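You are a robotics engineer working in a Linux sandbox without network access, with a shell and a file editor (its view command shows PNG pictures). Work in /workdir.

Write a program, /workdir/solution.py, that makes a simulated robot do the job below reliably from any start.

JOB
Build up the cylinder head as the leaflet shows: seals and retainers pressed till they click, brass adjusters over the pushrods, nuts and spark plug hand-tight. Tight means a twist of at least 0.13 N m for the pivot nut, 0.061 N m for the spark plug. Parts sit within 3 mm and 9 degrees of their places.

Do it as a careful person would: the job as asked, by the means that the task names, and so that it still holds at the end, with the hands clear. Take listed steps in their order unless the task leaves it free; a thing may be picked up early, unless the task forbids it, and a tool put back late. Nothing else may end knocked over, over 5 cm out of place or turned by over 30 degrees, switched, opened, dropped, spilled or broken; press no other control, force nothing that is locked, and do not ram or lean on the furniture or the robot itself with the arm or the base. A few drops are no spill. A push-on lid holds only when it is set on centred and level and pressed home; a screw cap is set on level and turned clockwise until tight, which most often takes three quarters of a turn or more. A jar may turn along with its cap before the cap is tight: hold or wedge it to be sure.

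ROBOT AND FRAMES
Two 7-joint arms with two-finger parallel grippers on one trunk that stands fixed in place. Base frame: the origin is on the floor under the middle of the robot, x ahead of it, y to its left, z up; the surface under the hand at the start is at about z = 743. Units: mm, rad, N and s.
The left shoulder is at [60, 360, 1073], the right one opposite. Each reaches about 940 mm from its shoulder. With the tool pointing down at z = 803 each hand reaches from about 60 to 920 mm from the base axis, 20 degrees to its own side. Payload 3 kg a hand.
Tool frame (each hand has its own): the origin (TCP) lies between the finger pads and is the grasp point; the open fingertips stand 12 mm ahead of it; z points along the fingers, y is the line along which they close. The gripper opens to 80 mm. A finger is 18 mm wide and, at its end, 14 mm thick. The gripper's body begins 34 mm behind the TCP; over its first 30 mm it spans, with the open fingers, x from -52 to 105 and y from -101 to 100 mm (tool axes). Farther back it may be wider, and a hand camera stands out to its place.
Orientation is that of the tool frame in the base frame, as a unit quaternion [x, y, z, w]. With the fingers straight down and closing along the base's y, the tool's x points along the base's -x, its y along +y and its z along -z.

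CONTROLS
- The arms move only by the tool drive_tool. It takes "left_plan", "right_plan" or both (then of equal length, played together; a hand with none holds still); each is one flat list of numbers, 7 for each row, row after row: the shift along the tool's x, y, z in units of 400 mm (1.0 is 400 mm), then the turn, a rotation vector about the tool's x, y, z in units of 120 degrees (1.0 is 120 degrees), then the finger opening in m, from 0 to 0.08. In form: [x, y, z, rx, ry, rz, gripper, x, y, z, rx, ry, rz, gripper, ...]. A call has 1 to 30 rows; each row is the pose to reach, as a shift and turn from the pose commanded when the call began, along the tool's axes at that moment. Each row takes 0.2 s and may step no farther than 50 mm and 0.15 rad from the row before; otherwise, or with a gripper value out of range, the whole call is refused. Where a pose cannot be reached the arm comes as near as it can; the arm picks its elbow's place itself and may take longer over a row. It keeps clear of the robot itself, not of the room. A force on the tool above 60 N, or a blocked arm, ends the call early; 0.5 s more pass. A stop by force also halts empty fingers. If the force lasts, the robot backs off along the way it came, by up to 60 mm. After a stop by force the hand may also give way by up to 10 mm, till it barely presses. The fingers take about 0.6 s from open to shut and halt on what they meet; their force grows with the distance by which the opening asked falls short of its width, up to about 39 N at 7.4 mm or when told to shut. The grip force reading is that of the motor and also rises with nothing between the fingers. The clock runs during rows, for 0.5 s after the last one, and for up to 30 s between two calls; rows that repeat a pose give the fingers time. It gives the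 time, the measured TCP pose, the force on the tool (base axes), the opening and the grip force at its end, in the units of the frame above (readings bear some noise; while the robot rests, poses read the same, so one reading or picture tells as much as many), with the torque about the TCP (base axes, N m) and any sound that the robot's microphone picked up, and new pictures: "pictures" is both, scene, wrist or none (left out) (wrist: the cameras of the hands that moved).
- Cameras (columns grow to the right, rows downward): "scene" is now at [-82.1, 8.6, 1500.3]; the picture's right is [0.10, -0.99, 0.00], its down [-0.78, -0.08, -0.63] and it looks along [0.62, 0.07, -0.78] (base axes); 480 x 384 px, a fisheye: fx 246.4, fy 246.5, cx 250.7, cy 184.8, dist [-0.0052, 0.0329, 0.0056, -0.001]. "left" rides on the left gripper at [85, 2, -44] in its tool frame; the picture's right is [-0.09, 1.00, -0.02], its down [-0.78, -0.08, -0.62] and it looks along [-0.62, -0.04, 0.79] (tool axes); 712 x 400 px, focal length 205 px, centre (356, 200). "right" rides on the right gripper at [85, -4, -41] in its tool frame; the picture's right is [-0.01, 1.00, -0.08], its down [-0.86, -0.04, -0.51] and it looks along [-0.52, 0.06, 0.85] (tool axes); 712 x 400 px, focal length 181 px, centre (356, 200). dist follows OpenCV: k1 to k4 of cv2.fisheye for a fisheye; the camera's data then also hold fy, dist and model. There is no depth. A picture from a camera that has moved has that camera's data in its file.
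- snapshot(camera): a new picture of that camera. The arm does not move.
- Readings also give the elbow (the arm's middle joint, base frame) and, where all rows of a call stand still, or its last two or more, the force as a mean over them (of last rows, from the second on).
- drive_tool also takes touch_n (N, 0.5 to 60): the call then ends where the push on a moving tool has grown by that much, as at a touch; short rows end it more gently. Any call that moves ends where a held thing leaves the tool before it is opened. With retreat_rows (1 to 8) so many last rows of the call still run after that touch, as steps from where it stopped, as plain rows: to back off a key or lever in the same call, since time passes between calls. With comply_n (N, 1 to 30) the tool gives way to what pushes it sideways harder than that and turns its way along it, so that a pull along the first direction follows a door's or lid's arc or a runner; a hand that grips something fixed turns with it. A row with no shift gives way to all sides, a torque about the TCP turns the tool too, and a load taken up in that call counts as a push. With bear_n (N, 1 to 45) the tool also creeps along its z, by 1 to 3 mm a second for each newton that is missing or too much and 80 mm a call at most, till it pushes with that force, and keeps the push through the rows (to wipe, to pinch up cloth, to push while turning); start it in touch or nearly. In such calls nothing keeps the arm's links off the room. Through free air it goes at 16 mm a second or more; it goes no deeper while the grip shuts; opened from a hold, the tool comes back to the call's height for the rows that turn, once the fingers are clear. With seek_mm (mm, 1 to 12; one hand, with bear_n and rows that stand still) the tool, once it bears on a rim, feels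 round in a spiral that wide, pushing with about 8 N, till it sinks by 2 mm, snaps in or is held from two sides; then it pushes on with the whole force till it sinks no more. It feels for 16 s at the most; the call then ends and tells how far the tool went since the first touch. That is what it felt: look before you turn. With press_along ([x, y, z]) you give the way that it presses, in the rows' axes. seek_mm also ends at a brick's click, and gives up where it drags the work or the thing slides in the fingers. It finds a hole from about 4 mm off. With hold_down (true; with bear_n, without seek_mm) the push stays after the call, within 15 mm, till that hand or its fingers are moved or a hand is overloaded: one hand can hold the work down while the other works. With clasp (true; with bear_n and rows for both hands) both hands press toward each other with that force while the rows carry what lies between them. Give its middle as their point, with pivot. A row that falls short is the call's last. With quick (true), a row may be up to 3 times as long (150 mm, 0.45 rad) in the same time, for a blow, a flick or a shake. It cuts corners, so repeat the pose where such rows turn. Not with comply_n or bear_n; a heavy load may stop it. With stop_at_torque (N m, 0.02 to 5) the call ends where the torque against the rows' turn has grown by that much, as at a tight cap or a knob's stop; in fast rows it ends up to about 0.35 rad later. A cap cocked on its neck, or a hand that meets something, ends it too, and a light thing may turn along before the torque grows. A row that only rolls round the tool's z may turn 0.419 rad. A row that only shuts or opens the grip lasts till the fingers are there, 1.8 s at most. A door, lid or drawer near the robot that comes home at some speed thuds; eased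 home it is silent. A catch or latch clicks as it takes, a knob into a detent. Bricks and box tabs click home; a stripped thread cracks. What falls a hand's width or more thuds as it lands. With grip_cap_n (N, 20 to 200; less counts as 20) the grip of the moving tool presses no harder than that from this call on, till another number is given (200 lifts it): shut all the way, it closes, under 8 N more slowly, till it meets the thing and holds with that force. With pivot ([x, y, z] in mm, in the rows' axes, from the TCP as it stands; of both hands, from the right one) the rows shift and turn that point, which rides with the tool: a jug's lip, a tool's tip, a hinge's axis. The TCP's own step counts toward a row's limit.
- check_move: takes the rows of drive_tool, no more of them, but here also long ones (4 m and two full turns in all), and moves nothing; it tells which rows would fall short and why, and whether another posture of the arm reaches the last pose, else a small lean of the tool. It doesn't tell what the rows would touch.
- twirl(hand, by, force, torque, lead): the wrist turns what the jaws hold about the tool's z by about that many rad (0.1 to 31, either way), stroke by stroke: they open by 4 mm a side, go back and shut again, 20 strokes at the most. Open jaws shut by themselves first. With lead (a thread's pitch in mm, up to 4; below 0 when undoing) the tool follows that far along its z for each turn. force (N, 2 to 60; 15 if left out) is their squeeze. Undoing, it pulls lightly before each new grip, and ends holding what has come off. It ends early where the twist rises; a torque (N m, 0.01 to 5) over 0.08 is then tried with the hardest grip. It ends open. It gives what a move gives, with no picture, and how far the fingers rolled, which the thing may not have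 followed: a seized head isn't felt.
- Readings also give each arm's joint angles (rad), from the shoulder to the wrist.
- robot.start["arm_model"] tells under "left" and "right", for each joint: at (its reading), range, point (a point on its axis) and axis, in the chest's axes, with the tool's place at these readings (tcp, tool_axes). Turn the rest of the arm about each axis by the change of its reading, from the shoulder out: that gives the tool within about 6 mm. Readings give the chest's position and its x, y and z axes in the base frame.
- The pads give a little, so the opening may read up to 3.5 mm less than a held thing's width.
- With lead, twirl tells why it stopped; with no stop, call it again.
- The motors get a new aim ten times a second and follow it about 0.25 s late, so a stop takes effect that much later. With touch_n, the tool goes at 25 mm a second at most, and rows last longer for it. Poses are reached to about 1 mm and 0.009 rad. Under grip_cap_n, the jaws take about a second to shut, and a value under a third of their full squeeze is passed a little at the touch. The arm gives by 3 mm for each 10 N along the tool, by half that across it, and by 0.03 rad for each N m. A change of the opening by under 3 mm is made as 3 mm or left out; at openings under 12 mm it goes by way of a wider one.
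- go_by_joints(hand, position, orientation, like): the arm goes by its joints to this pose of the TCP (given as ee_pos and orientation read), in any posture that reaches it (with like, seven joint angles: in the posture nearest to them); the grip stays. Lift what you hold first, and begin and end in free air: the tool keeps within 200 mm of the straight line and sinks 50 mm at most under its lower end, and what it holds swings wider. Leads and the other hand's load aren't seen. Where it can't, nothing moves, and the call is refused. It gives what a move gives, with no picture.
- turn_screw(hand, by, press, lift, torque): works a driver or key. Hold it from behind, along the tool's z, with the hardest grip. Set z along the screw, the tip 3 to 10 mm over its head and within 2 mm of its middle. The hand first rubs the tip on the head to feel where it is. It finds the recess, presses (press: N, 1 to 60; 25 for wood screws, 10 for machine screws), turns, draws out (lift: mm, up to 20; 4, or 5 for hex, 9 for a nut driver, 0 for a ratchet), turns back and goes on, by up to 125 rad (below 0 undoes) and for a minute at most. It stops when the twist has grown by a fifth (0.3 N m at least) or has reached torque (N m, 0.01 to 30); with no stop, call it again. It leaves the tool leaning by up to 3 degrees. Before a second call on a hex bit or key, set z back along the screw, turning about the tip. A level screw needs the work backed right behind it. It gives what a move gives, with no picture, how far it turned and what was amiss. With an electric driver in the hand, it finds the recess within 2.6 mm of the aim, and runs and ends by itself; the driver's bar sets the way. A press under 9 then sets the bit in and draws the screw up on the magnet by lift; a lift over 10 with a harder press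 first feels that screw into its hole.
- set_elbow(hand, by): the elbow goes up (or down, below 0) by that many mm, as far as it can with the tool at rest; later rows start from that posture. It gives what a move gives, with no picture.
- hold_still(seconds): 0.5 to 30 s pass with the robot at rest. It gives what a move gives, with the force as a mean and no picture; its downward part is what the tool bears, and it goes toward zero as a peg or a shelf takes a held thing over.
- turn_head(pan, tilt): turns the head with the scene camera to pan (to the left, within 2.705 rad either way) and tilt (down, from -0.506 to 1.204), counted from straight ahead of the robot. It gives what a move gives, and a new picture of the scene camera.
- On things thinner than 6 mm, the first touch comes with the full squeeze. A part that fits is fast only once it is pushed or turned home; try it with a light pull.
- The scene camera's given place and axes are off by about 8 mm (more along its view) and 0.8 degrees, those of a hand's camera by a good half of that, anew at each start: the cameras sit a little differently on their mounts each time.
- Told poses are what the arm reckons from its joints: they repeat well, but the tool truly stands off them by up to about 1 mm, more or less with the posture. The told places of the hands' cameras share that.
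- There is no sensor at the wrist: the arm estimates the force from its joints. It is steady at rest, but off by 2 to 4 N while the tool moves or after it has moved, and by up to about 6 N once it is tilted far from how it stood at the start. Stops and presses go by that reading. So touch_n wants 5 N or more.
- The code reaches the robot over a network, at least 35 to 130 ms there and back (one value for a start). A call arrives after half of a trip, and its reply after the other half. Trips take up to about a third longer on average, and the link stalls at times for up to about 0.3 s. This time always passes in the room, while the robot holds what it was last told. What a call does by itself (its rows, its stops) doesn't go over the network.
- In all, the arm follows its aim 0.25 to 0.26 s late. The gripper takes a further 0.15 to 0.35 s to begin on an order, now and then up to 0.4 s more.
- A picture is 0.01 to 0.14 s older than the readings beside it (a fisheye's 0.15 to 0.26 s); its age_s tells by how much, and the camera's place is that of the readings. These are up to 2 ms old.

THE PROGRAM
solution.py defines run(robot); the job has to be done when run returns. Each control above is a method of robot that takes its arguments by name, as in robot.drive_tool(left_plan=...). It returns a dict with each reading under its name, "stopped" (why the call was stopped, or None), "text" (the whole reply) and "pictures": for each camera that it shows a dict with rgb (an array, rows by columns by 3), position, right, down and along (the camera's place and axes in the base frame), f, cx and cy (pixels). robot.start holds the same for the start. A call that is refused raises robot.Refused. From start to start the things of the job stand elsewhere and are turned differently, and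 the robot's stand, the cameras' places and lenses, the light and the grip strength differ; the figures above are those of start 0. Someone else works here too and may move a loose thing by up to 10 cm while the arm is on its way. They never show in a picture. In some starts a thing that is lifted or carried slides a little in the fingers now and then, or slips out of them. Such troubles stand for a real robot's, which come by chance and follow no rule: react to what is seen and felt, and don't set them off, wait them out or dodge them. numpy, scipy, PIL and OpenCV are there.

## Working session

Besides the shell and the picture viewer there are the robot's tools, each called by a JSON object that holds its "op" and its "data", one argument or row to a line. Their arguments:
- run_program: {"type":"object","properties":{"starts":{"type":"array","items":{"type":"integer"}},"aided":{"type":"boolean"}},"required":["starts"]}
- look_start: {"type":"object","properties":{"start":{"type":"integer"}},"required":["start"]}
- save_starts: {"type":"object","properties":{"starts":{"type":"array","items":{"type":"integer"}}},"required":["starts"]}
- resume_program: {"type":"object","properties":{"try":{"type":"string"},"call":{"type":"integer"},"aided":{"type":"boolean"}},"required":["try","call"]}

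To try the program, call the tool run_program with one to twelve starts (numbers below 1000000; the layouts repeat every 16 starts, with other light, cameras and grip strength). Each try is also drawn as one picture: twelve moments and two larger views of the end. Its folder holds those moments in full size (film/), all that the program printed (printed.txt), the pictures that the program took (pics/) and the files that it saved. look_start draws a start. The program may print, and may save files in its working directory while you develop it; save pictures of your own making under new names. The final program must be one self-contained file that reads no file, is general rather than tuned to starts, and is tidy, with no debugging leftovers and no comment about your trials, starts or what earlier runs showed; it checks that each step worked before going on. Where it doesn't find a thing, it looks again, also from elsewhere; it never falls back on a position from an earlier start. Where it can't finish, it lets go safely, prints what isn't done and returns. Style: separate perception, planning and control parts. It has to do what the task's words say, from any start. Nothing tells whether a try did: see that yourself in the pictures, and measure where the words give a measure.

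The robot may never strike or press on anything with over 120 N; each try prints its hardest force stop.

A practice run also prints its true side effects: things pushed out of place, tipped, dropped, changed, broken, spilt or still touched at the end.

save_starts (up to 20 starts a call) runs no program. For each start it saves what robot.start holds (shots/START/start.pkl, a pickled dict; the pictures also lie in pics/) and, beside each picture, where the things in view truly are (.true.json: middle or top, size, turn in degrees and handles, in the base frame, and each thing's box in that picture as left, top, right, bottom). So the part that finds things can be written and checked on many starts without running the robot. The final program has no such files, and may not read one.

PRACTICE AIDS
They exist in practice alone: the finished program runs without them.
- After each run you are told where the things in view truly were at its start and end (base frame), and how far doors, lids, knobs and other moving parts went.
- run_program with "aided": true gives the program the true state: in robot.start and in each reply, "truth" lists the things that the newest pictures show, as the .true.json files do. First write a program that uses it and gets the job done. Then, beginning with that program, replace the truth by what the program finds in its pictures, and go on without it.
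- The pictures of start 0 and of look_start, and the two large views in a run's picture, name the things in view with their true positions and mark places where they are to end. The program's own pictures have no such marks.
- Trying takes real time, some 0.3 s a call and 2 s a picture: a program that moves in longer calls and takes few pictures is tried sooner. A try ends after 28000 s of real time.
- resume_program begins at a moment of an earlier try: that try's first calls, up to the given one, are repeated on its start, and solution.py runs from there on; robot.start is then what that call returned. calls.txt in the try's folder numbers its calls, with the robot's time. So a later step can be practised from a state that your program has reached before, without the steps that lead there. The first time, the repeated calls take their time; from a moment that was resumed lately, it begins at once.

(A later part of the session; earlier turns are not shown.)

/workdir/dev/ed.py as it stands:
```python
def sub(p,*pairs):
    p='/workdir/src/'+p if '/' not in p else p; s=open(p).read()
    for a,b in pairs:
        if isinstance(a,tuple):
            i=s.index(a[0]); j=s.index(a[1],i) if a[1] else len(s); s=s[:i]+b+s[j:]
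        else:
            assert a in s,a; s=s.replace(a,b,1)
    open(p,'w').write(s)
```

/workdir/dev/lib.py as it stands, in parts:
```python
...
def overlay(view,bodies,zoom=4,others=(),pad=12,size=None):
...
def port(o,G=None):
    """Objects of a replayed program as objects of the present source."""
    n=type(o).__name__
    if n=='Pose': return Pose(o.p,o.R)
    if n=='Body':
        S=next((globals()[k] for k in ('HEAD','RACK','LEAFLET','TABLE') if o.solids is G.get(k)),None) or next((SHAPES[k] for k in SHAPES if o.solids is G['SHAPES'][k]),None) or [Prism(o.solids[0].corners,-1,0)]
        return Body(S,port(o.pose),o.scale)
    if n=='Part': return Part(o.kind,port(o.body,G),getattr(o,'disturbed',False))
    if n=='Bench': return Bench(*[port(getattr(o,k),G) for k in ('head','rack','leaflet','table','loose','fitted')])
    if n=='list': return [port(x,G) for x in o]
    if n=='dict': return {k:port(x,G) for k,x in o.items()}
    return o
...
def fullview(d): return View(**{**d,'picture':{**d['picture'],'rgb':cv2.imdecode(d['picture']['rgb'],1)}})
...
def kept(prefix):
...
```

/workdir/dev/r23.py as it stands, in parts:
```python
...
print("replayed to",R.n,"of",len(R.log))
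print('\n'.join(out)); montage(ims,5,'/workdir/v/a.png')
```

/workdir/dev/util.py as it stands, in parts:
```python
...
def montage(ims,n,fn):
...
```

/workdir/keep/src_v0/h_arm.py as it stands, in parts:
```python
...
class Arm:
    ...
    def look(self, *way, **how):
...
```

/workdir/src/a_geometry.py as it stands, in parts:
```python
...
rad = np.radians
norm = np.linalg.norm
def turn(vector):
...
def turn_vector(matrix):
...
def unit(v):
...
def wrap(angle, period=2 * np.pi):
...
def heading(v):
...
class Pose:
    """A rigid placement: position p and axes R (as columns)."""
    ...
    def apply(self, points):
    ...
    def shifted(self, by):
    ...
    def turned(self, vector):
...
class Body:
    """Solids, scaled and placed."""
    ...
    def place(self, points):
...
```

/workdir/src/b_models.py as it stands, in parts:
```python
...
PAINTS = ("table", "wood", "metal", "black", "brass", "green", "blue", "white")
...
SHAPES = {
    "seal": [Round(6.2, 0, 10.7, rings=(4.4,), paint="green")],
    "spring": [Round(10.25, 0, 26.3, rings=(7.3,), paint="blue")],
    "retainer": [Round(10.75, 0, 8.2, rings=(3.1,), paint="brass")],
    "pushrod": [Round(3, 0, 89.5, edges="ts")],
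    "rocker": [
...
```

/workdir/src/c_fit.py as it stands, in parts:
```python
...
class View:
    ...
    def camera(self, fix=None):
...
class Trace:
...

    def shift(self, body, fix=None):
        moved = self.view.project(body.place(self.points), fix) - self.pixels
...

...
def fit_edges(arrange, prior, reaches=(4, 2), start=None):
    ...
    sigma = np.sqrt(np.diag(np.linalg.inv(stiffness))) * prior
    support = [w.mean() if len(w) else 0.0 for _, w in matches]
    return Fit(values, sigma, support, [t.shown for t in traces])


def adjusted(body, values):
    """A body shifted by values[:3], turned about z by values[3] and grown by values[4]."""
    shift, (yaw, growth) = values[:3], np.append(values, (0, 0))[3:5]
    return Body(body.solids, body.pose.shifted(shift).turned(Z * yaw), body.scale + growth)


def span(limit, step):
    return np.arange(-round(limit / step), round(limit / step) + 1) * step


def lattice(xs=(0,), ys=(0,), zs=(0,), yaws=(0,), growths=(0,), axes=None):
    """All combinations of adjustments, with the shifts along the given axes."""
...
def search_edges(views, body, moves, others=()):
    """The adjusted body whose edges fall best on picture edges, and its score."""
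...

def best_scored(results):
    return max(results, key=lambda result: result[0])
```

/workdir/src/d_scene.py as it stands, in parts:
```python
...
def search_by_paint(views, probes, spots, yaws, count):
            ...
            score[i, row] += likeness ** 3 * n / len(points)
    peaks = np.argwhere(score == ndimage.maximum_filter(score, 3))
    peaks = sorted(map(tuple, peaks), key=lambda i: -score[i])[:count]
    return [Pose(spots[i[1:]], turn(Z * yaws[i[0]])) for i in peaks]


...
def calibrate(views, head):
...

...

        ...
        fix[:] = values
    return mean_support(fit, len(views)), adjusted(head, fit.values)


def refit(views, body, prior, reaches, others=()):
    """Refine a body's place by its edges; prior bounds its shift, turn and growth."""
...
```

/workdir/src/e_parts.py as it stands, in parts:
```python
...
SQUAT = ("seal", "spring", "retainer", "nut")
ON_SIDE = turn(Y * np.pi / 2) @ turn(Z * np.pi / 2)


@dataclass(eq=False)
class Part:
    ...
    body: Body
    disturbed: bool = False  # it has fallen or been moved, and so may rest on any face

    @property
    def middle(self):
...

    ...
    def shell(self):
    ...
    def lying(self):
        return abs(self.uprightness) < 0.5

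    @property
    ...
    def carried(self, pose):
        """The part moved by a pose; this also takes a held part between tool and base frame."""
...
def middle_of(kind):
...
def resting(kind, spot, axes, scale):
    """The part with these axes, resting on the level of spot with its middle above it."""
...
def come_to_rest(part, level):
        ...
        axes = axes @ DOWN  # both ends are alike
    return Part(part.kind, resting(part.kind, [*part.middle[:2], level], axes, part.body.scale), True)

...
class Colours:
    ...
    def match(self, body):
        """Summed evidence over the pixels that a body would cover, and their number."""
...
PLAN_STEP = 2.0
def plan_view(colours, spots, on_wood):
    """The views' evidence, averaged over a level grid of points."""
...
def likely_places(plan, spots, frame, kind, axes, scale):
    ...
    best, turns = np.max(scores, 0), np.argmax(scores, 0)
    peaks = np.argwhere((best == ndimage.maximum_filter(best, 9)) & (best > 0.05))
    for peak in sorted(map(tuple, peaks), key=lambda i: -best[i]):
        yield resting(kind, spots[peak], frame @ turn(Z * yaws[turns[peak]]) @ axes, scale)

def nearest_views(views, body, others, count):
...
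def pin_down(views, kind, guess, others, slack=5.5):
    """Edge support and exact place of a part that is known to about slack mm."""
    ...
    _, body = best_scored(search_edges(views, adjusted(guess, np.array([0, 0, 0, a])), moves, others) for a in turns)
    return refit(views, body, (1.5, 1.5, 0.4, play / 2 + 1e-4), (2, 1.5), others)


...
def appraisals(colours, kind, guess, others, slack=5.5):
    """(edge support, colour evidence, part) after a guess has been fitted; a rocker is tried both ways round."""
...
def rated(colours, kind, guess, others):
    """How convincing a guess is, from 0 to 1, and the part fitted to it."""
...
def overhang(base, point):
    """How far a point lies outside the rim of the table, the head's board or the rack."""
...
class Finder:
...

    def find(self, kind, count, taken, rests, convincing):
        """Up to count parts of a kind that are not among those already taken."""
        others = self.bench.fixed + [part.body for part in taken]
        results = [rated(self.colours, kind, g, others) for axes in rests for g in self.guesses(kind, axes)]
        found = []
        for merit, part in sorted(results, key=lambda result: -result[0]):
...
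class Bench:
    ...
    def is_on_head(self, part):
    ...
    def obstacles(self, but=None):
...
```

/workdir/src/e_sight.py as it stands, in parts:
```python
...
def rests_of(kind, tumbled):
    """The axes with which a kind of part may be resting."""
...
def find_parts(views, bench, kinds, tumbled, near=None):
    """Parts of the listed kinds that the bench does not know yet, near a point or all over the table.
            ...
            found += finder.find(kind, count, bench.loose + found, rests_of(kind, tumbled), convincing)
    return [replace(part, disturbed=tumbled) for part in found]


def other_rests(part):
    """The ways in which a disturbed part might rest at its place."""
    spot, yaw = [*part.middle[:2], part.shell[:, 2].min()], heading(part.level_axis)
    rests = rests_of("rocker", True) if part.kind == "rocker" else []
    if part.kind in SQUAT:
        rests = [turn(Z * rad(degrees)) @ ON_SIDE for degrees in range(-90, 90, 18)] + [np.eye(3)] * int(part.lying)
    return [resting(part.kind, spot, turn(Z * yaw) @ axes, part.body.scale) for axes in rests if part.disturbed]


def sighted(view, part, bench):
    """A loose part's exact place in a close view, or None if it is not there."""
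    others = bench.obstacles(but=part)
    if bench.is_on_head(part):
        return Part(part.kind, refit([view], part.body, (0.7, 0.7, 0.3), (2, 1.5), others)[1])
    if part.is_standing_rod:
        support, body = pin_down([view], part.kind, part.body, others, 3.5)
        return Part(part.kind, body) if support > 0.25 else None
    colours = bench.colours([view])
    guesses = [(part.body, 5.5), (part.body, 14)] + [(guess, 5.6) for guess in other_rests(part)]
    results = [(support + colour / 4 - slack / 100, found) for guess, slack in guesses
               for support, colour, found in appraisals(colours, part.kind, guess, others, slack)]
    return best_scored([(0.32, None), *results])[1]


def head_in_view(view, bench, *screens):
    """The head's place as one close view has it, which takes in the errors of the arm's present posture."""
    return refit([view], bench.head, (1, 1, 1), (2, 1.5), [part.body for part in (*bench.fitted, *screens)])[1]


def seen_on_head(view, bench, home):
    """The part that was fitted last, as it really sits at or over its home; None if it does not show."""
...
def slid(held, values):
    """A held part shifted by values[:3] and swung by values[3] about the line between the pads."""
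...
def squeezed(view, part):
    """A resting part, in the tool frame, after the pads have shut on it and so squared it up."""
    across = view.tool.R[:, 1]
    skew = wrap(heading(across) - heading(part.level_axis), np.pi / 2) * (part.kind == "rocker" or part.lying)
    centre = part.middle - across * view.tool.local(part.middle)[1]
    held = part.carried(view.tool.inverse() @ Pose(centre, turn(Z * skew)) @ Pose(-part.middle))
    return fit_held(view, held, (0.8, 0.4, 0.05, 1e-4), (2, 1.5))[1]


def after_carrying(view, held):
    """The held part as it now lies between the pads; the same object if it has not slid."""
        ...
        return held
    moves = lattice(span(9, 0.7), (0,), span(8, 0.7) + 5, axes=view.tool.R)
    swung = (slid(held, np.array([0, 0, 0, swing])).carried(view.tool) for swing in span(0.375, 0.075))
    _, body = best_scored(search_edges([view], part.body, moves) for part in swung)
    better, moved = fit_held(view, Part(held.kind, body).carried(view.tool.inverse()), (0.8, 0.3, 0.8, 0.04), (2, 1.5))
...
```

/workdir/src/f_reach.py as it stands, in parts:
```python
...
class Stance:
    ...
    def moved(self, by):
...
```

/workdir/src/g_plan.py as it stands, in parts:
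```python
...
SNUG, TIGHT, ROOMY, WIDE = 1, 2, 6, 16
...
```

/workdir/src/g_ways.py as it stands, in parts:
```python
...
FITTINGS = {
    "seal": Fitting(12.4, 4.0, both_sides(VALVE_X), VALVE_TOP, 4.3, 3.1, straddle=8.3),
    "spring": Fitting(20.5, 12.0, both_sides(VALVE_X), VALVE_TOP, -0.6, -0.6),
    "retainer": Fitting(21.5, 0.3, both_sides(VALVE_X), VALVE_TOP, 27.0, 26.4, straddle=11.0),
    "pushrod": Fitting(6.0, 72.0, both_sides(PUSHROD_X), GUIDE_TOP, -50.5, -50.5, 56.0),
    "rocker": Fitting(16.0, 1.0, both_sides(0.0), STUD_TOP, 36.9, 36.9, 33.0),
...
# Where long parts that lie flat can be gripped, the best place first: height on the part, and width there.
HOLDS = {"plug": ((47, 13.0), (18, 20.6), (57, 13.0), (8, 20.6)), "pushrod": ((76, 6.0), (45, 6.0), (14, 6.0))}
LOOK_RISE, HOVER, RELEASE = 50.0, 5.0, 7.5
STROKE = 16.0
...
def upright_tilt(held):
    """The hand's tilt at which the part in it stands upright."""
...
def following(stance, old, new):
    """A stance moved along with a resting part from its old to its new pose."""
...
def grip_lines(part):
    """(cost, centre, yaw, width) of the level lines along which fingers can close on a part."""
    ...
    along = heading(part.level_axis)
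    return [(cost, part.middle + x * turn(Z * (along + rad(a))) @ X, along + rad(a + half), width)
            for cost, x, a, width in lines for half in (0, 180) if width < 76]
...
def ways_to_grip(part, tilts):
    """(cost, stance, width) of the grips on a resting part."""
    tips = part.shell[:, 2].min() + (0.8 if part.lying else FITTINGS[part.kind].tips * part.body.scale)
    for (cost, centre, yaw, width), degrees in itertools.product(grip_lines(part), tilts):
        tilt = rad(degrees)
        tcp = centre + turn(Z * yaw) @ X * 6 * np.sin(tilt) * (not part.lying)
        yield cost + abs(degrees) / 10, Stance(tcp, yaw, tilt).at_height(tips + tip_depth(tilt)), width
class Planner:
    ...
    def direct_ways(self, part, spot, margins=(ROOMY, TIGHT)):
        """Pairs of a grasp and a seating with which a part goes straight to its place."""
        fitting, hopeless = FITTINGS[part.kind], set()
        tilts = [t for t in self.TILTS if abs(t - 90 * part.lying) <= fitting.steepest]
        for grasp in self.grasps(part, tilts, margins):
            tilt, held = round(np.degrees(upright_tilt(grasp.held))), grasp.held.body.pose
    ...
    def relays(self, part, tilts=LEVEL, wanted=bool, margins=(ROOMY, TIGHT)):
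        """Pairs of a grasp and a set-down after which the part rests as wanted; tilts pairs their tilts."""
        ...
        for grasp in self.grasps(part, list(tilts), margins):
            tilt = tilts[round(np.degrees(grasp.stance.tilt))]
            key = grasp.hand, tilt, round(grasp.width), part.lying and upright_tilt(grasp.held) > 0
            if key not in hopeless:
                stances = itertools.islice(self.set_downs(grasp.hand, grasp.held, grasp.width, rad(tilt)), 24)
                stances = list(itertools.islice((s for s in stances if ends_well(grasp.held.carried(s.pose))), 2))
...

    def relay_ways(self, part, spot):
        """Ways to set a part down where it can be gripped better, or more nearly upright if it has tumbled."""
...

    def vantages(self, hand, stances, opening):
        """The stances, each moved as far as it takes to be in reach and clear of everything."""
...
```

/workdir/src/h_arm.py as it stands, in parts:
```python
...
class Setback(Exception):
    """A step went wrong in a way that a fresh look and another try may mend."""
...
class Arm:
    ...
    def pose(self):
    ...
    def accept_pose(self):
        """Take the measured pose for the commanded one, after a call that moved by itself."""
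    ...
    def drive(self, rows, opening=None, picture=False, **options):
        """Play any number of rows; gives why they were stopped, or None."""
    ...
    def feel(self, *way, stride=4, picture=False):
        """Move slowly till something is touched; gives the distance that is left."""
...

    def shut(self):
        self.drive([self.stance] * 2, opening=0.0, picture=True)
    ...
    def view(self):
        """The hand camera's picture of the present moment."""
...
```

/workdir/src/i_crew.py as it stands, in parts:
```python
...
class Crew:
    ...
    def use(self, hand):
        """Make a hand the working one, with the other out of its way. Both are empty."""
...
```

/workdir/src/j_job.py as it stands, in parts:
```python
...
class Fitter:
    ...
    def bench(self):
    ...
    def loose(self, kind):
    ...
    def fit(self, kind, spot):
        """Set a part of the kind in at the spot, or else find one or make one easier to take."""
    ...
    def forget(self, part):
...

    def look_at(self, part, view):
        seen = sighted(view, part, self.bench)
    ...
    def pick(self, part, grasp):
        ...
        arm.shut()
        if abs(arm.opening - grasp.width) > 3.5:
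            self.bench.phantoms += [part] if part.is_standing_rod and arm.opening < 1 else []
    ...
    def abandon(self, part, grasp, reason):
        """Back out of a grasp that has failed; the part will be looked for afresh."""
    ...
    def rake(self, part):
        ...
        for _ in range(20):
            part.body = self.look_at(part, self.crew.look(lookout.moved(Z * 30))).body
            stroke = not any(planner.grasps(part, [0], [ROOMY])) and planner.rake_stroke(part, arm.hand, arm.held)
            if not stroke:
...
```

```bash
cd /workdir/dev && sleep 100; cat /tmp/r34.out; cat > t14.py <<'EOF'
from lib import *
ims=[]
for e in kept('look'):
    b=e['bench']; part=b.loose[e['index']]
    if part.kind not in sys.argv[1:] or b.is_on_head(part): continue
    V=[fullview(v) for v in e['views']]; part.doubts=1
    row=[]
    r=sighted(V[:1],part,b); rs=[r]
    if r and len(V)>1: part.body=r.body; rs.append(sighted(V,part,b))
    for v,r in zip(V,rs):
        im=cv2.resize(overlay(v,[(r or part).body],size=130,pad=10),(130,130)); cv2.putText(im,e['tag'][-3:]+'/'+str(e['n'])+('' if r else 'X'),(2,12),0,.4,(255,255,0),1); row.append(im)
    if len(rs)>1 and rs[1] and norm(turn_vector(rs[0].body.pose.R@rs[1].body.pose.R.T))>1: cv2.putText(row[1],'CHANGE',(2,124),0,.5,(255,255,0),1)
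    ims.append(np.hstack(row+[row[0]*0]*(2-len(row))))
montage(ims,6,'/workdir/v/a.png')
EOF
cat > x.py <<'EOF'
from ed import sub
sub('c_fit.py',(('def adjusted(body, values):','def span('),'''def adjusted(body, values):
    """A body shifted by values[:3]; further values turn it about the vertical, grow it and tip it about its x."""
    shift, (yaw, growth, tip) = values[:3], np.append(values, (0, 0, 0))[3:6]
    return Body(body.solids, body.pose.shifted(shift).turned(Z * yaw) @ Pose(R=turn(X * tip)), body.scale + growth)


'''))
sub('d_scene.py',('adjusted(head, fit.values)','adjusted(head, fit.values[:5])'))
sub('e_parts.py',
('''    disturbed: bool = False  # it has fallen or been moved, and so may rest on any face
''','''    doubts: int = 0  # how often a close look may still overrule the face on which it is thought to rest
'''),
('''        return abs(self.uprightness) < 0.5
''','''        return abs(self.uprightness) < (0.95 if self.kind == "pushrod" else 0.5)
'''),
('axes, part.body.scale), True)','axes, part.body.scale), DOUBTS)'),
('''ON_SIDE = turn(Y * np.pi / 2) @ turn(Z * np.pi / 2)
''','''ON_SIDE = turn(Y * np.pi / 2) @ turn(Z * np.pi / 2)
DOUBTS = 2
'''),
('''    return refit(views, body, (1.5, 1.5, 0.4, play / 2 + 1e-4), (2, 1.5), others)
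''','''    if kind == "pushrod" and not upright and len(views) > 1:
        return refit(views, body, (1.5, 1.5, 1.5, play / 2, 1e-4, 0.06), (3, 2, 1.5), others)
    return refit(views, body, (1.5, 1.5, 0.4, play / 2 + 1e-4), (2, 1.5), others)
'''),
('''    def find(self, kind, count, taken, rests, convincing):
        """Up to count parts of a kind that are not among those already taken."""
        others = self.bench.fixed + [part.body for part in taken]
        results = [rated(self.colours, kind, g, others) for axes in rests for g in self.guesses(kind, axes)]
''','''    def leaning_rods(self):
        """Guesses of pushrods that have one end on the table and the other up on something."""
        (table, spots), head, ridges = self.surfaces[0], self.bench.head, []
        for rise in range(3, 80, 4):
            metal = plan_view(self.colours, spots + Z * rise, on_wood=True)[..., PAINTS.index("metal")]
            ridges.append(metal - cv2.blur(metal, (11, 11)))
        leans = [turn(Z * rad(yaw)) @ turn(-Y * rad(pitch)) @ ON_SIDE
                 for yaw in range(0, 360, 6) for pitch in range(6, 55, 6)]
        best, choice = np.zeros_like(metal), np.zeros(metal.shape, int)
        for index, axes in enumerate(leans):
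            steps = np.outer(np.linspace(4, 86, 12) * head.scale, axes[:, 2]) / (PLAN_STEP, PLAN_STEP, 4)
            score = sum(np.roll(ridges[k], (-i, -j), (0, 1)) for i, j, k in np.rint(steps).astype(int))
            choice[score > best] = index
            best = np.maximum(best, score)
        return [Body(SHAPES["pushrod"], Pose(spots[peak] + 3 * Z, head.pose.R @ leans[choice[peak]]), head.scale)
                for peak in peaks_of(best, 9)[:8] if overhang(table, spots[peak]) < 0]

    def find(self, kind, count, taken, rests, convincing):
        """Up to count parts of a kind that are not among those already taken."""
        others = self.bench.fixed + [part.body for part in taken]
        guesses = [guess for axes in rests for guess in self.guesses(kind, axes)]
        guesses += self.leaning_rods() if kind == "pushrod" else []
        results = [rated(self.colours, kind, guess, others) for guess in guesses]
'''),
('''    peaks = np.argwhere((best == ndimage.maximum_filter(best, 9)) & (best > 0.05))
    for peak in sorted(map(tuple, peaks), key=lambda i: -best[i]):
''','''    for peak in peaks_of(best, 9, 0.05):
'''))
sub('d_scene.py',('''    peaks = np.argwhere(score == ndimage.maximum_filter(score, 3))
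    peaks = sorted(map(tuple, peaks), key=lambda i: -score[i])[:count]
    return [Pose(spots[i[1:]], turn(Z * yaws[i[0]])) for i in peaks]
''','''    return [Pose(spots[i[1:]], turn(Z * yaws[i[0]])) for i in peaks_of(score, 3)[:count]]
'''))
sub('c_fit.py',('''def best_scored(results):''','''def peaks_of(score, size, least=0.0):
    """Indices of the local maxima of an array, the highest first."""
    peaks = np.argwhere((score == ndimage.maximum_filter(score, size)) & (score > least))
    return sorted(map(tuple, peaks), key=lambda index: -score[index])


def best_scored(results):'''))
sub('e_sight.py',('replace(part, disturbed=tumbled)','replace(part, doubts=DOUBTS * tumbled)'),
(('def other_rests(part):','def head_in_view'),'''def other_rests(part):
    """The other ways in which a part that has fallen or been set down might rest at its place."""
    spot, yaw = [*part.middle[:2], part.shell[:, 2].min()], heading(part.level_axis)
    rests = rests_of("rocker", True) if part.kind == "rocker" else []
    if part.kind in SQUAT:
        rests = [turn(Z * rad(degrees)) @ ON_SIDE for degrees in range(-90, 90, 18)] + [np.eye(3)] * int(part.lying)
    return [resting(part.kind, spot, turn(Z * yaw) @ axes, part.body.scale) for axes in rests]


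def sighted(views, part, bench):
    """A loose part's exact place in close views, or None if it is not there."""
    others = bench.obstacles(but=part)
    if bench.is_on_head(part):
        return Part(part.kind, refit(views, part.body, (0.7, 0.7, 0.3), (2, 1.5), others)[1])
    if part.is_standing_rod:
        support, body = pin_down(views, part.kind, part.body, others, 3.5)
        return Part(part.kind, body) if support > 0.25 else None
    colours = bench.colours(views)

    def tried(guesses, slack):
        return [(support + colour / 4 - slack / 100, found) for guess in guesses
                for support, colour, found in appraisals(colours, part.kind, guess, others, slack)]

    results = tried([part.body], 5.5) + tried([part.body], 14)
    for _, found in results[:2 * bool(part.doubts)]:
        results += tried(other_rests(found), 5.6)
    return best_scored([(0.32, None), *results])[1]


'''),
(('    moves = lattice(span(9, 0.7)','    _, body = best_scored(search_edges([view], part.body, moves) for part in swung)'),'''    across = view.tool.R[:, 1]
    moves = lattice(span(2.1, 0.7), (0,), span(6.3, 0.7) + 4, axes=np.c_[np.cross(Z, across), across, -Z])
    swung = [slid(held, np.array([0, 0, 0, swing])).carried(view.tool) for swing in sorted(span(0.3, 0.075), key=abs)]
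    swung[1:] = [part for part in swung[1:] if not shows_top_edge_on(view, part)]
'''),
('def after_carrying','''def shows_top_edge_on(view, part):
    """Whether the rims on a part's top merge into one line, which any straight edge would match."""
    top = part.body.place(2 * middle_of(part.kind))
    return abs(unit(view.camera().p - top) @ part.body.pose.R[:, 2]) < 0.15


def after_carrying'''))
sub('j_job.py',
(('    def look_at(self, part, view):','        if abs(arm.opening - grasp.width)'),'''    def look_at(self, part, views):
        """Correct a loose part's pose; a setback if it is gone, or so much turned that the plan is void."""
        before, seen = part.body.pose, sighted(views, part, self.bench)
        if seen is None:
            self.forget(part)
            raise Setback(f"the {part.kind} is not where it was")
        part.body = seen.body
        if norm(turn_vector(seen.body.pose.R @ before.R.T)) > 1:
            part.doubts = max(part.doubts - 1, 0)
            raise Setback(f"the {part.kind} lies another way")

    def pick(self, part, grasp):
        arm, planned = self.crew.use(grasp.hand), replace(part)
        views = [self.crew.look(grasp.stance.moved(Z * LOOK_RISE), grasp.opening)]
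        self.look_at(part, views)
        stance = following(grasp.stance, planned, part)
        if arm.feel(stance.moved(Z * (LOOK_RISE - 10)), stance, stride=5, picture=True) > 3.5:
            self.abandon(part, grasp, "the fingers met something")
        views.append(arm.view())
        if part.doubts:
            self.look_at(part, views)
        _, part.body = refit(views, part.body, (1, 1, 0.8), (2, 1.5), self.bench.obstacles(but=part))
        if self.bench.is_on_head(part):
            arm.close_gently(grasp.width)
        arm.shut()
'''),
('            part.body = self.look_at(part, self.crew.look(lookout.moved(Z * 30))).body\n','            self.look_at(part, [self.crew.look(lookout.moved(Z * 30))])\n'))
sub('h_arm.py',('    def shut(self):','''    def close_gently(self, width):
        """Close by small steps on something that cannot give way, and let the hand give way instead."""
        for opening in np.arange(width + 2, width - 5, -3):
            self.drive([self.stance] * 3, opening=opening, comply_n=5)
            self.accept_pose()

    def shut(self):'''))
sub('g_ways.py',
('"pushrod": ((76, 6.0), (45, 6.0), (14, 6.0))}','\n         "pushrod": tuple((height, 6.0) for height in (76, 45, 60, 30, 14))}'),
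('(8, 20.6)), \n','(8, 20.6)),\n'),
('part.middle + x * turn(Z * (along + rad(a))) @ X, along','part.middle + x * turn(Z * rad(a)) @ part.level_axis, along'),
('''    tips = part.shell[:, 2].min() + (0.8 if part.lying else FITTINGS[part.kind].tips * part.body.scale)
    for (cost, centre, yaw, width), degrees in itertools.product(grip_lines(part), tilts):
        tilt = rad(degrees)
''','''    foot = part.shell[:, 2].min()
    for (cost, centre, yaw, width), degrees in itertools.product(grip_lines(part), tilts):
        tilt = rad(degrees)
        tips = max(foot + 0.8, centre[2] - 10) if part.lying else foot + FITTINGS[part.kind].tips * part.body.scale
'''),
('''        tilts = [t for t in self.TILTS if abs(t - 90 * part.lying) <= fitting.steepest]
''','''        lean = np.degrees(np.arccos(np.clip(part.uprightness, -1, 1)))
        tilts = [t for t in self.TILTS if abs(t - lean) <= fitting.steepest]
'''),
('''            tilt = tilts[round(np.degrees(grasp.stance.tilt))]
''','''            tilt = tilts[round(np.degrees(grasp.stance.tilt))]
            if part.kind == "pushrod":
                tilt = np.clip(round(wrap(np.degrees(upright_tilt(grasp.held)) - 90, 180)), -21, 45)  # laid flat
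'''),
(('    def relay_ways(self, part, spot):','    def vantages'),'''    def rightings(self, part):
        return self.relays(part, self.RIGHTING, lambda after: after.uprightness > part.uprightness + 0.5)

    def relay_ways(self, part, spot):
        """Ways to set a part down where it can be gripped better, or more nearly upright if it has tumbled."""
        if part.kind in HOLDS or part.uprightness > 0.5:
            yield from self.relays(part, wanted=lambda after: any(self.direct_ways(after, spot, [ROOMY])))
        else:
            if not self.bench.is_on_head(part):
                yield from self.rightings(part)
            yield from self.relays(part, wanted=lambda after: any(self.rightings(after)))

'''))
EOF
python3 x.py; sed -i "s/getattr(o,'disturbed',False))/getattr(o,'doubts',2*getattr(o,'disturbed',0)))/" lib.py; export OMP_NUM_THREADS=1 OPENBLAS_NUM_THREADS=1; time python3 t14.py nut retainer
```

```text
021_start53 4 8; 021_start76 25 4; 021_start81 3 10; 021_start83 14 4; 021_start85 8 10; 021_start88 7 6; 021_start89 6 6; 021_start91 13 12; 021_start92 4 0; 021_start95 13 4; 022_start53 4 8; 022_start76 18 5; 022_start83 8 7; 022_start89 3 7; 022_start91 4 7; 022_start92 12 4; 022_start95 3 5; 022_start97 9 9; 023_start104 36 5; 023_start105 5 1; 023_start106 0 4; 
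real	1m7.700s
user	1m6.924s
sys	0m0.772s
```

View /workdir/v/a.png

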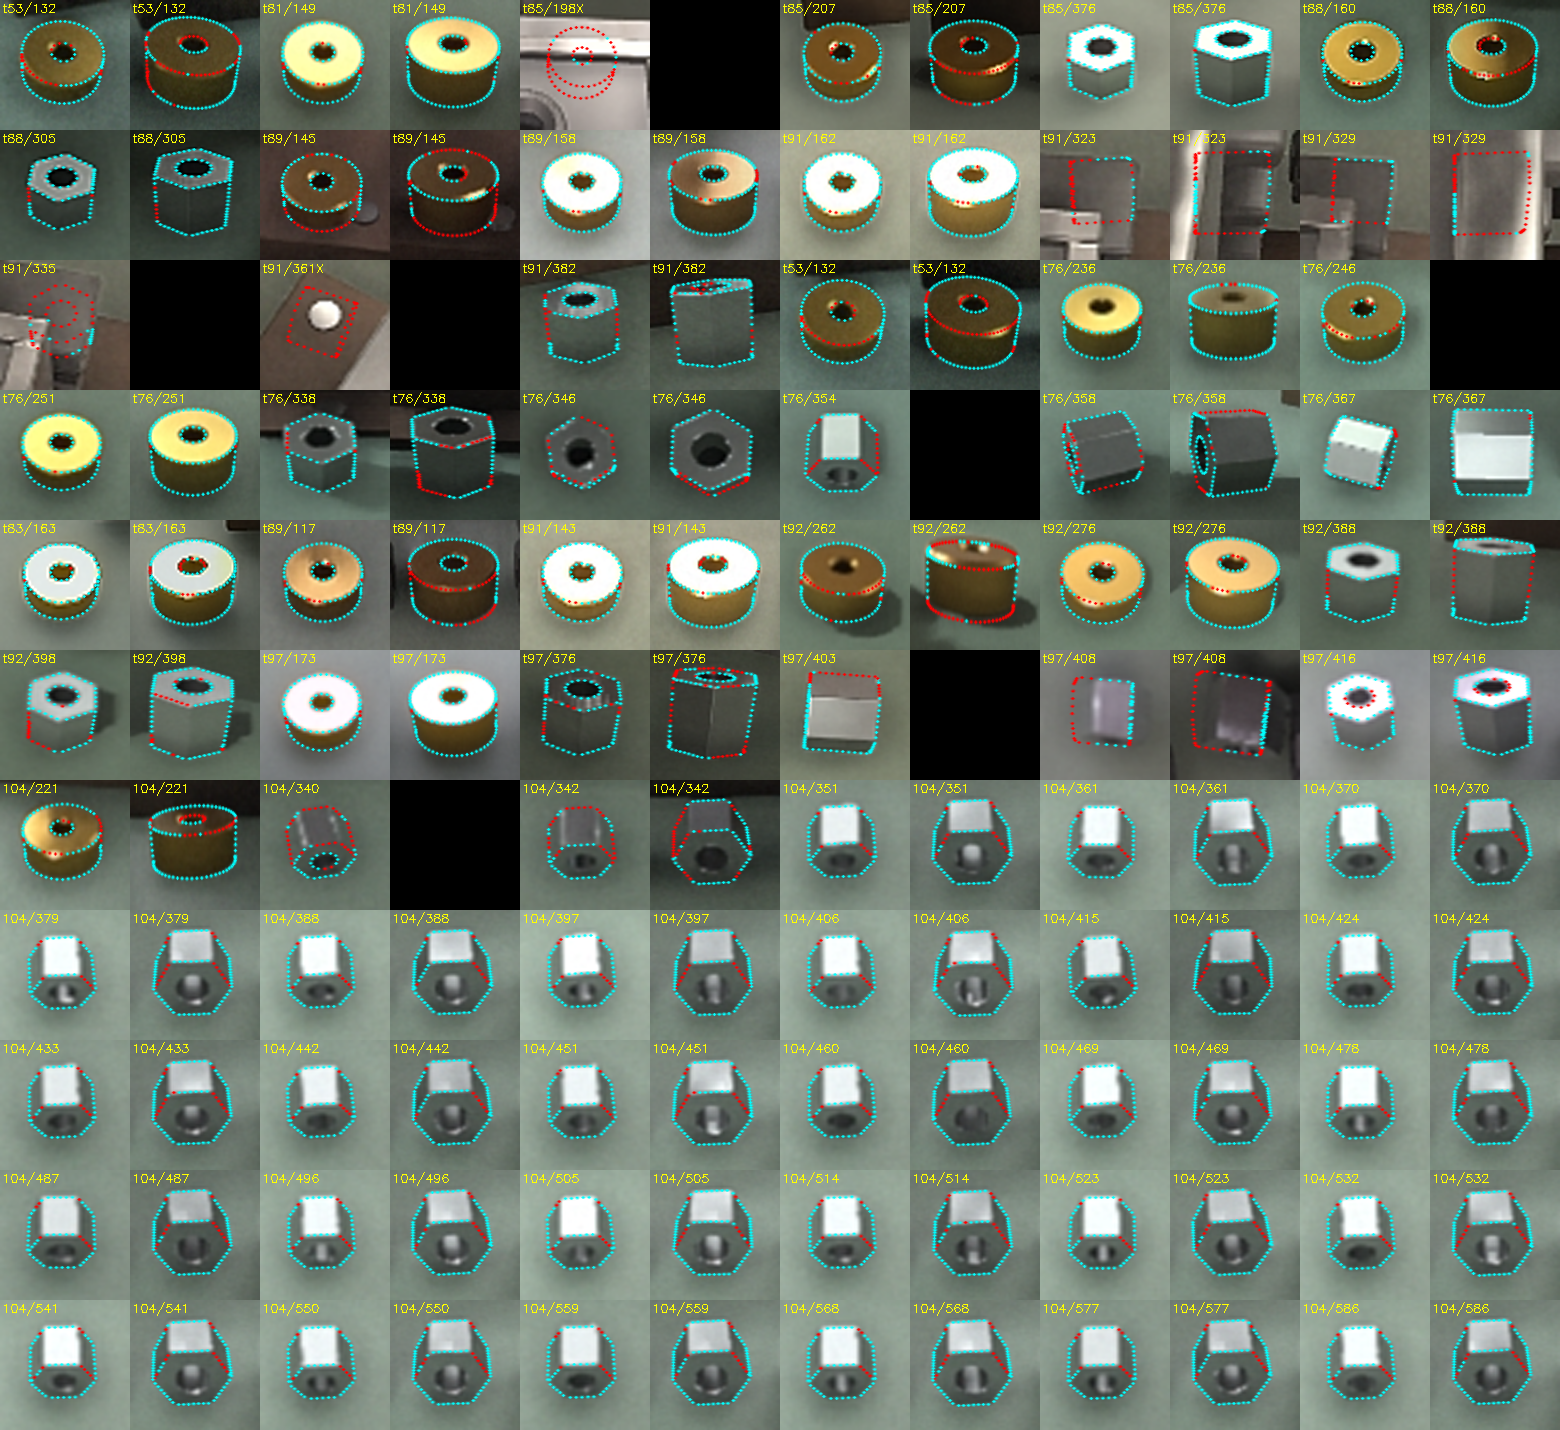

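```bash
cd /workdir/dev && export OMP_NUM_THREADS=1 OPENBLAS_NUM_THREADS=1; sed -i 's/^    ims.append(np.hstack/    if not all(rs) or not e["seen"] or any(norm(turn_vector(r.body.pose.R@e["seen"].body.pose.R.T))>0.5 for r in rs): ims.append(np.hstack/' t14.py; python3 t14.py seal spring rocker &
cat > t15.py <<'EOF'
from lib import *
ims=[];out=[]
for e in kept('find'):
    if 'pushrod' not in e['kinds']: continue
    b=e['bench']; b.phantoms=[]; V=[fullview(v) for v in e['views']]; t=time.time()
    r=find_parts(V,b,['pushrod'],True,e['near'])
    T=[t for t in e['true'] if t['name']=='pushrod' and np.diff(t['foot_top_z'])[0]<80][-1:]
    print(e['tag'],e['n'],len(V),'%.0fs'%(time.time()-t),'true',[(t['centre'],t['foot_top_z']) for t in T],'old',[p.middle.round() for p in e['found'] if p.kind=='pushrod'],'new',[(p.middle.round(),round(np.degrees(np.arcsin(p.uprightness)))) for p in r],flush=True)
    if r and r[0].lying and abs(r[0].uprightness)>0.05:
        out.append((e['tag'],e['n'],b,r[0]))
        for v in nearest_views(V,r[0].body,b.fixed,1): ims.append(cv2.resize(overlay(v,[r[0].body],size=250,pad=25),(250,250)))
pickle.dump(out,open('/tmp/rods.pkl','wb')); montage(ims,6,'/workdir/v/b.png')
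EOF
timeout 560 python3 t15.py; wait
```

```text
021_start53 160 3 2s true [([755.0, -266.0, 740.0], [736.0, 744.0])] old [array([ 753., -266.,  741.])] new [(array([ 753., -266.,  741.]), 0)]
021_start81 182 3 2s true [([630.0, 93.0, 738.0], [735.0, 742.0])] old [array([629.,  90., 739.])] new [(array([617.,  74., 774.]), 55)]
021_start81 246 3 0s true [([630.0, 93.0, 738.0], [735.0, 742.0])] old [array([ 547., -193.,  786.])] new [(array([ 547., -193.,  786.]), 90)]
021_start81 438 3 0s true [([586.0, 119.0, 738.0], [735.0, 742.0])] old [array([571.,  26., 758.])] new [(array([ 546., -188.,  785.]), 90)]
021_start81 463 12 1s true [([586.0, 119.0, 738.0], [735.0, 742.0])] old [array([586., 117., 739.]), array([769., 521., 738.])] new [(array([ 545., -189.,  785.]), 90)]
021_start81 486 12 6s true [([586.0, 119.0, 738.0], [735.0, 742.0])] old [array([585., 114., 740.]), array([570.,  26., 758.])] new [(array([585., 114., 742.]), 0)]
021_start81 506 12 1s true [([586.0, 119.0, 738.0], [735.0, 742.0])] old [array([ 546., -188.,  785.]), array([586., 117., 740.])] new [(array([ 546., -188.,  785.]), 90)]
021_start81 666 3 2s true [([573.0, 122.0, 738.0], [735.0, 742.0])] old [array([573., 120., 739.])] new []
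021_start85 142 3 2s true [([760.0, -389.0, 740.0], [736.0, 744.0])] old [array([ 764., -109.,  759.])] new [(array([ 761., -388.,  741.]), -3)]
021_start85 280 12 6s true [([760.0, -389.0, 740.0], [736.0, 744.0])] old [array([ 759., -388.,  742.])] new [(array([ 759., -388.,  742.]), 1)]
021_start89 183 2 2s true [([651.0, -123.0, 736.0], [733.0, 740.0])] old [array([ 652., -124.,  738.])] new [(array([ 652., -124.,  738.]), 0)]
021_start91 192 3 3s true [([686.0, -19.0, 738.0], [735.0, 742.0])] old [array([687., -20., 739.])] new [(array([687., -20., 740.]), 0)]
022_start53 162 3 1s true [([799.0, -276.0, 740.0], [736.0, 744.0])] old [array([ 799., -277.,  741.])] new [(array([ 799., -276.,  741.]), -1)]
022_start89 139 2 1s true [([690.0, -20.0, 752.0], [732.0, 771.0])] old [] new [(array([690., -19., 753.]), 21)]
022_start89 152 12 7s true [([690.0, -20.0, 752.0], [732.0, 771.0])] old [] new [(array([689., -18., 754.]), 23)]
022_start89 205 12 7s true [([690.0, -20.0, 752.0], [732.0, 771.0])] old [array([663., 142., 755.])] new [(array([690., -18., 755.]), 22)]
022_start89 219 12 7s true [([690.0, -20.0, 752.0], [732.0, 771.0])] old [array([660., 157., 755.])] new [(array([659., 157., 758.]), 3)]
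022_start91 173 3 1s true [([675.0, -24.0, 750.0], [746.0, 754.0])] old [] new []
022_start91 189 12 7s true [([675.0, -24.0, 750.0], [746.0, 754.0])] old [] new [(array([ 456., -148.,  735.]), 0)]
022_start91 226 12 7s true [([675.0, -24.0, 750.0], [746.0, 754.0])] old [] new [(array([1094.,    5.,  738.]), -4)]
022_start91 248 12 7s true [([675.0, -24.0, 750.0], [746.0, 754.0])] old [array([902., 727., 739.])] new [(array([902., 728., 738.]), 0)]
022_start92 311 12 1s true [] old [array([ 773., -242.,  784.]), array([ 777., -190.,  784.])] new [(array([ 773., -242.,  784.]), 90)]
022_start95 30 12 1s true [] old [array([ 640., -304.,  791.])] new [(array([ 640., -304.,  791.]), 90)]
022_start97 207 3 2s true [([479.0, -226.0, 738.0], [735.0, 742.0])] old [array([ 479., -228.,  741.])] new [(array([ 477., -227.,  742.]), 1)]
```

View /workdir/v/a.png

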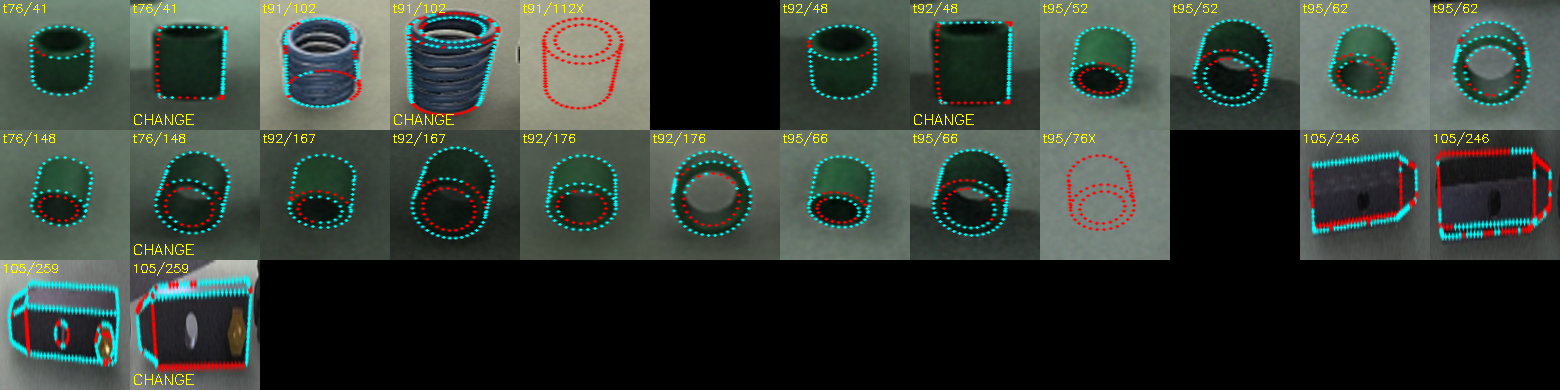

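```bash
cd /workdir/dev && export OMP_NUM_THREADS=1 OPENBLAS_NUM_THREADS=1; cat > x.py <<'EOF'
from ed import sub
sub('c_fit.py',('''    def shift(self, body, fix=None):''','''    def mean(self, values):
        """The mean of a value per point, in which points that fall together in the picture count as one."""
        _, cell, crowd = np.unique(np.rint(self.pixels / 2) @ [1, 4096], return_inverse=True, return_counts=True)
        return (values / crowd[cell]).sum() / max(len(crowd), 1)

    def shift(self, body, fix=None):'''),
('support = [w.mean() if len(w) else 0.0 for _, w in matches]','support = [trace.mean(weight) for trace, (_, weight) in zip(traces, matches)]'))
sub('e_parts.py',(('    def leaning_rods(self):','    def find(self'),'''    def propped_rods(self):
        """Guesses of pushrods that lean on something or lie across it."""
        (table, spots), head, layer, ridges = self.surfaces[0], self.bench.head, 4, []
        for rise in range(3, 80, layer):
            metal = plan_view(self.colours, spots + Z * rise, on_wood=True)[..., PAINTS.index("metal")]
            ridges.append(metal - cv2.blur(metal, (11, 11)))
        props = [(0, pitch) for pitch in range(6, 49, 6)] + [(8, 0), (12, 0), (8, 6)]
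        poses = [Pose(Z * lift, turn(Z * rad(yaw)) @ turn(-Y * rad(pitch)) @ ON_SIDE)
                 for yaw in range(0, 360, 6) for lift, pitch in props]
        axis = np.outer(np.linspace(4, 86, 12) * head.scale, Z)
        best, choice = np.zeros_like(metal), np.zeros(metal.shape, int)
        for index, pose in enumerate(poses):
            steps = np.rint(pose.apply(axis) / (PLAN_STEP, PLAN_STEP, layer)).astype(int)
            score = sum(np.roll(ridges[k], (-i, -j), (0, 1)) for i, j, k in steps)
            choice[score > best] = index
            best = np.maximum(best, score)
        return [Body(SHAPES["pushrod"], Pose(spots[peak] + 3 * Z, head.pose.R) @ poses[choice[peak]], head.scale)
                for peak in peaks_of(best, 9)[:10] if overhang(table, spots[peak]) < 0]

'''),('self.leaning_rods()','self.propped_rods()'))
sub('j_job.py',('''        if part.doubts:
            self.look_at(part, views)
''','''        if part.doubts:
            try:
                self.look_at(part, views)
            except Setback:
                self.crew.rise()
                raise
'''))
EOF
python3 x.py; python3 t14.py seal spring rocker nut retainer & sed -i "s/if 'pushrod' not in e\['kinds'\]/if 'pushrod' not in e['kinds'] or not e['tag'].endswith(('81','89','91'))/" t15.py; timeout 560 python3 t15.py | cut -c1-170; wait; python3 t13.py | cut -c1-150; python3 t14.py seal spring rocker
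```

```text
021_start81 182 3 3s true [([630.0, 93.0, 738.0], [735.0, 742.0])] old [array([629.,  90., 739.])] new []
021_start81 246 3 0s true [([630.0, 93.0, 738.0], [735.0, 742.0])] old [array([ 547., -193.,  786.])] new [(array([ 547., -193.,  786.]), 90)]
021_start81 438 3 0s true [([586.0, 119.0, 738.0], [735.0, 742.0])] old [array([571.,  26., 758.])] new [(array([ 546., -188.,  785.]), 90)]
021_start81 463 12 1s true [([586.0, 119.0, 738.0], [735.0, 742.0])] old [array([586., 117., 739.]), array([769., 521., 738.])] new [(array([ 545., -189.,  785.]), 90)]
021_start81 486 12 8s true [([586.0, 119.0, 738.0], [735.0, 742.0])] old [array([585., 114., 740.]), array([570.,  26., 758.])] new [(array([585., 114., 742.]), 0)]
021_start81 506 12 1s true [([586.0, 119.0, 738.0], [735.0, 742.0])] old [array([ 546., -188.,  785.]), array([586., 117., 740.])] new [(array([ 546., -188.,  785.]), 90)
021_start81 666 3 3s true [([573.0, 122.0, 738.0], [735.0, 742.0])] old [array([573., 120., 739.])] new []
021_start89 183 2 3s true [([651.0, -123.0, 736.0], [733.0, 740.0])] old [array([ 652., -124.,  738.])] new [(array([ 652., -124.,  738.]), 0)]
021_start91 192 3 4s true [([686.0, -19.0, 738.0], [735.0, 742.0])] old [array([687., -20., 739.])] new [(array([687., -20., 740.]), 0)]
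022_start89 139 2 2s true [([690.0, -20.0, 752.0], [732.0, 771.0])] old [] new [(array([690., -19., 753.]), 21)]
022_start89 152 12 9s true [([690.0, -20.0, 752.0], [732.0, 771.0])] old [] new [(array([689., -18., 754.]), 23)]
022_start89 205 12 9s true [([690.0, -20.0, 752.0], [732.0, 771.0])] old [array([663., 142., 755.])] new [(array([690., -18., 755.]), 22)]
022_start89 219 12 8s true [([690.0, -20.0, 752.0], [732.0, 771.0])] old [array([660., 157., 755.])] new [(array([659., 157., 758.]), 3)]
022_start91 173 3 2s true [([675.0, -24.0, 750.0], [746.0, 754.0])] old [] new [(array([673., -25., 753.]), -1)]
022_start91 189 12 9s true [([675.0, -24.0, 750.0], [746.0, 754.0])] old [] new []
022_start91 226 12 9s true [([675.0, -24.0, 750.0], [746.0, 754.0])] old [] new []
022_start91 248 12 9s true [([675.0, -24.0, 750.0], [746.0, 754.0])] old [array([902., 727., 739.])] new [(array([871., 723., 738.]), 0)]
019_start88 33 seal sup 0.33 true move [ 0.4 -0.3 -0.2] err before [ 0.7 -0.7 -0.4] 
019_start91 107 retainer sup 0.09 true move [ 0.3 -0.2  2.9] err before [-0.8  0.3 -3.5] SLID [-0.9  0.3 -1.1] swing 0
019_start94 212 rocker sup 0.33 true move [-0.2 -0.3 -0.4] err before [-1.1  0.   1.3] 
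019_start94 355 plug sup 0.30 true move [ 0.   0.1 -0.1] err before [-0.7  0.5 -1. ] 
021_start89 51 seal sup 0.16 true move [-0.3 -0.4  3.5] err before [-0.4  0.2 -3.8] SLID [ 0.9  0.4 -1.8] swing -2
022_start76 371 nut sup 0.21 true move [0.2 0.4 0.6] err before [-3.2 -0.2 -0.4] SLID [-1.5 -0.2 -0.3] swing -14
022_start92 369 nut sup 0.69 true move [-1.  -0.7  2.1] err before [-0.2  0.9 -1. ] 
022_start97 148 spring sup 0.34 true move [ 0.3 -0.8  0. ] err before [-0.4  1.2 -1.9] SLID [-1.1  0.5  0.2] swing 1
023_start100 45 seal sup 0.29 true move [ 0.3  0.4 -0.6] err before [ 0.5 -0.2  1.3] SLID [-1.6 -0.1  0.8] swing -0
023_start108 238 plug sup 0.47 true move [ 2.  -1.2 -0.2] err before [-3.5  0.5  0.8] 
320
```

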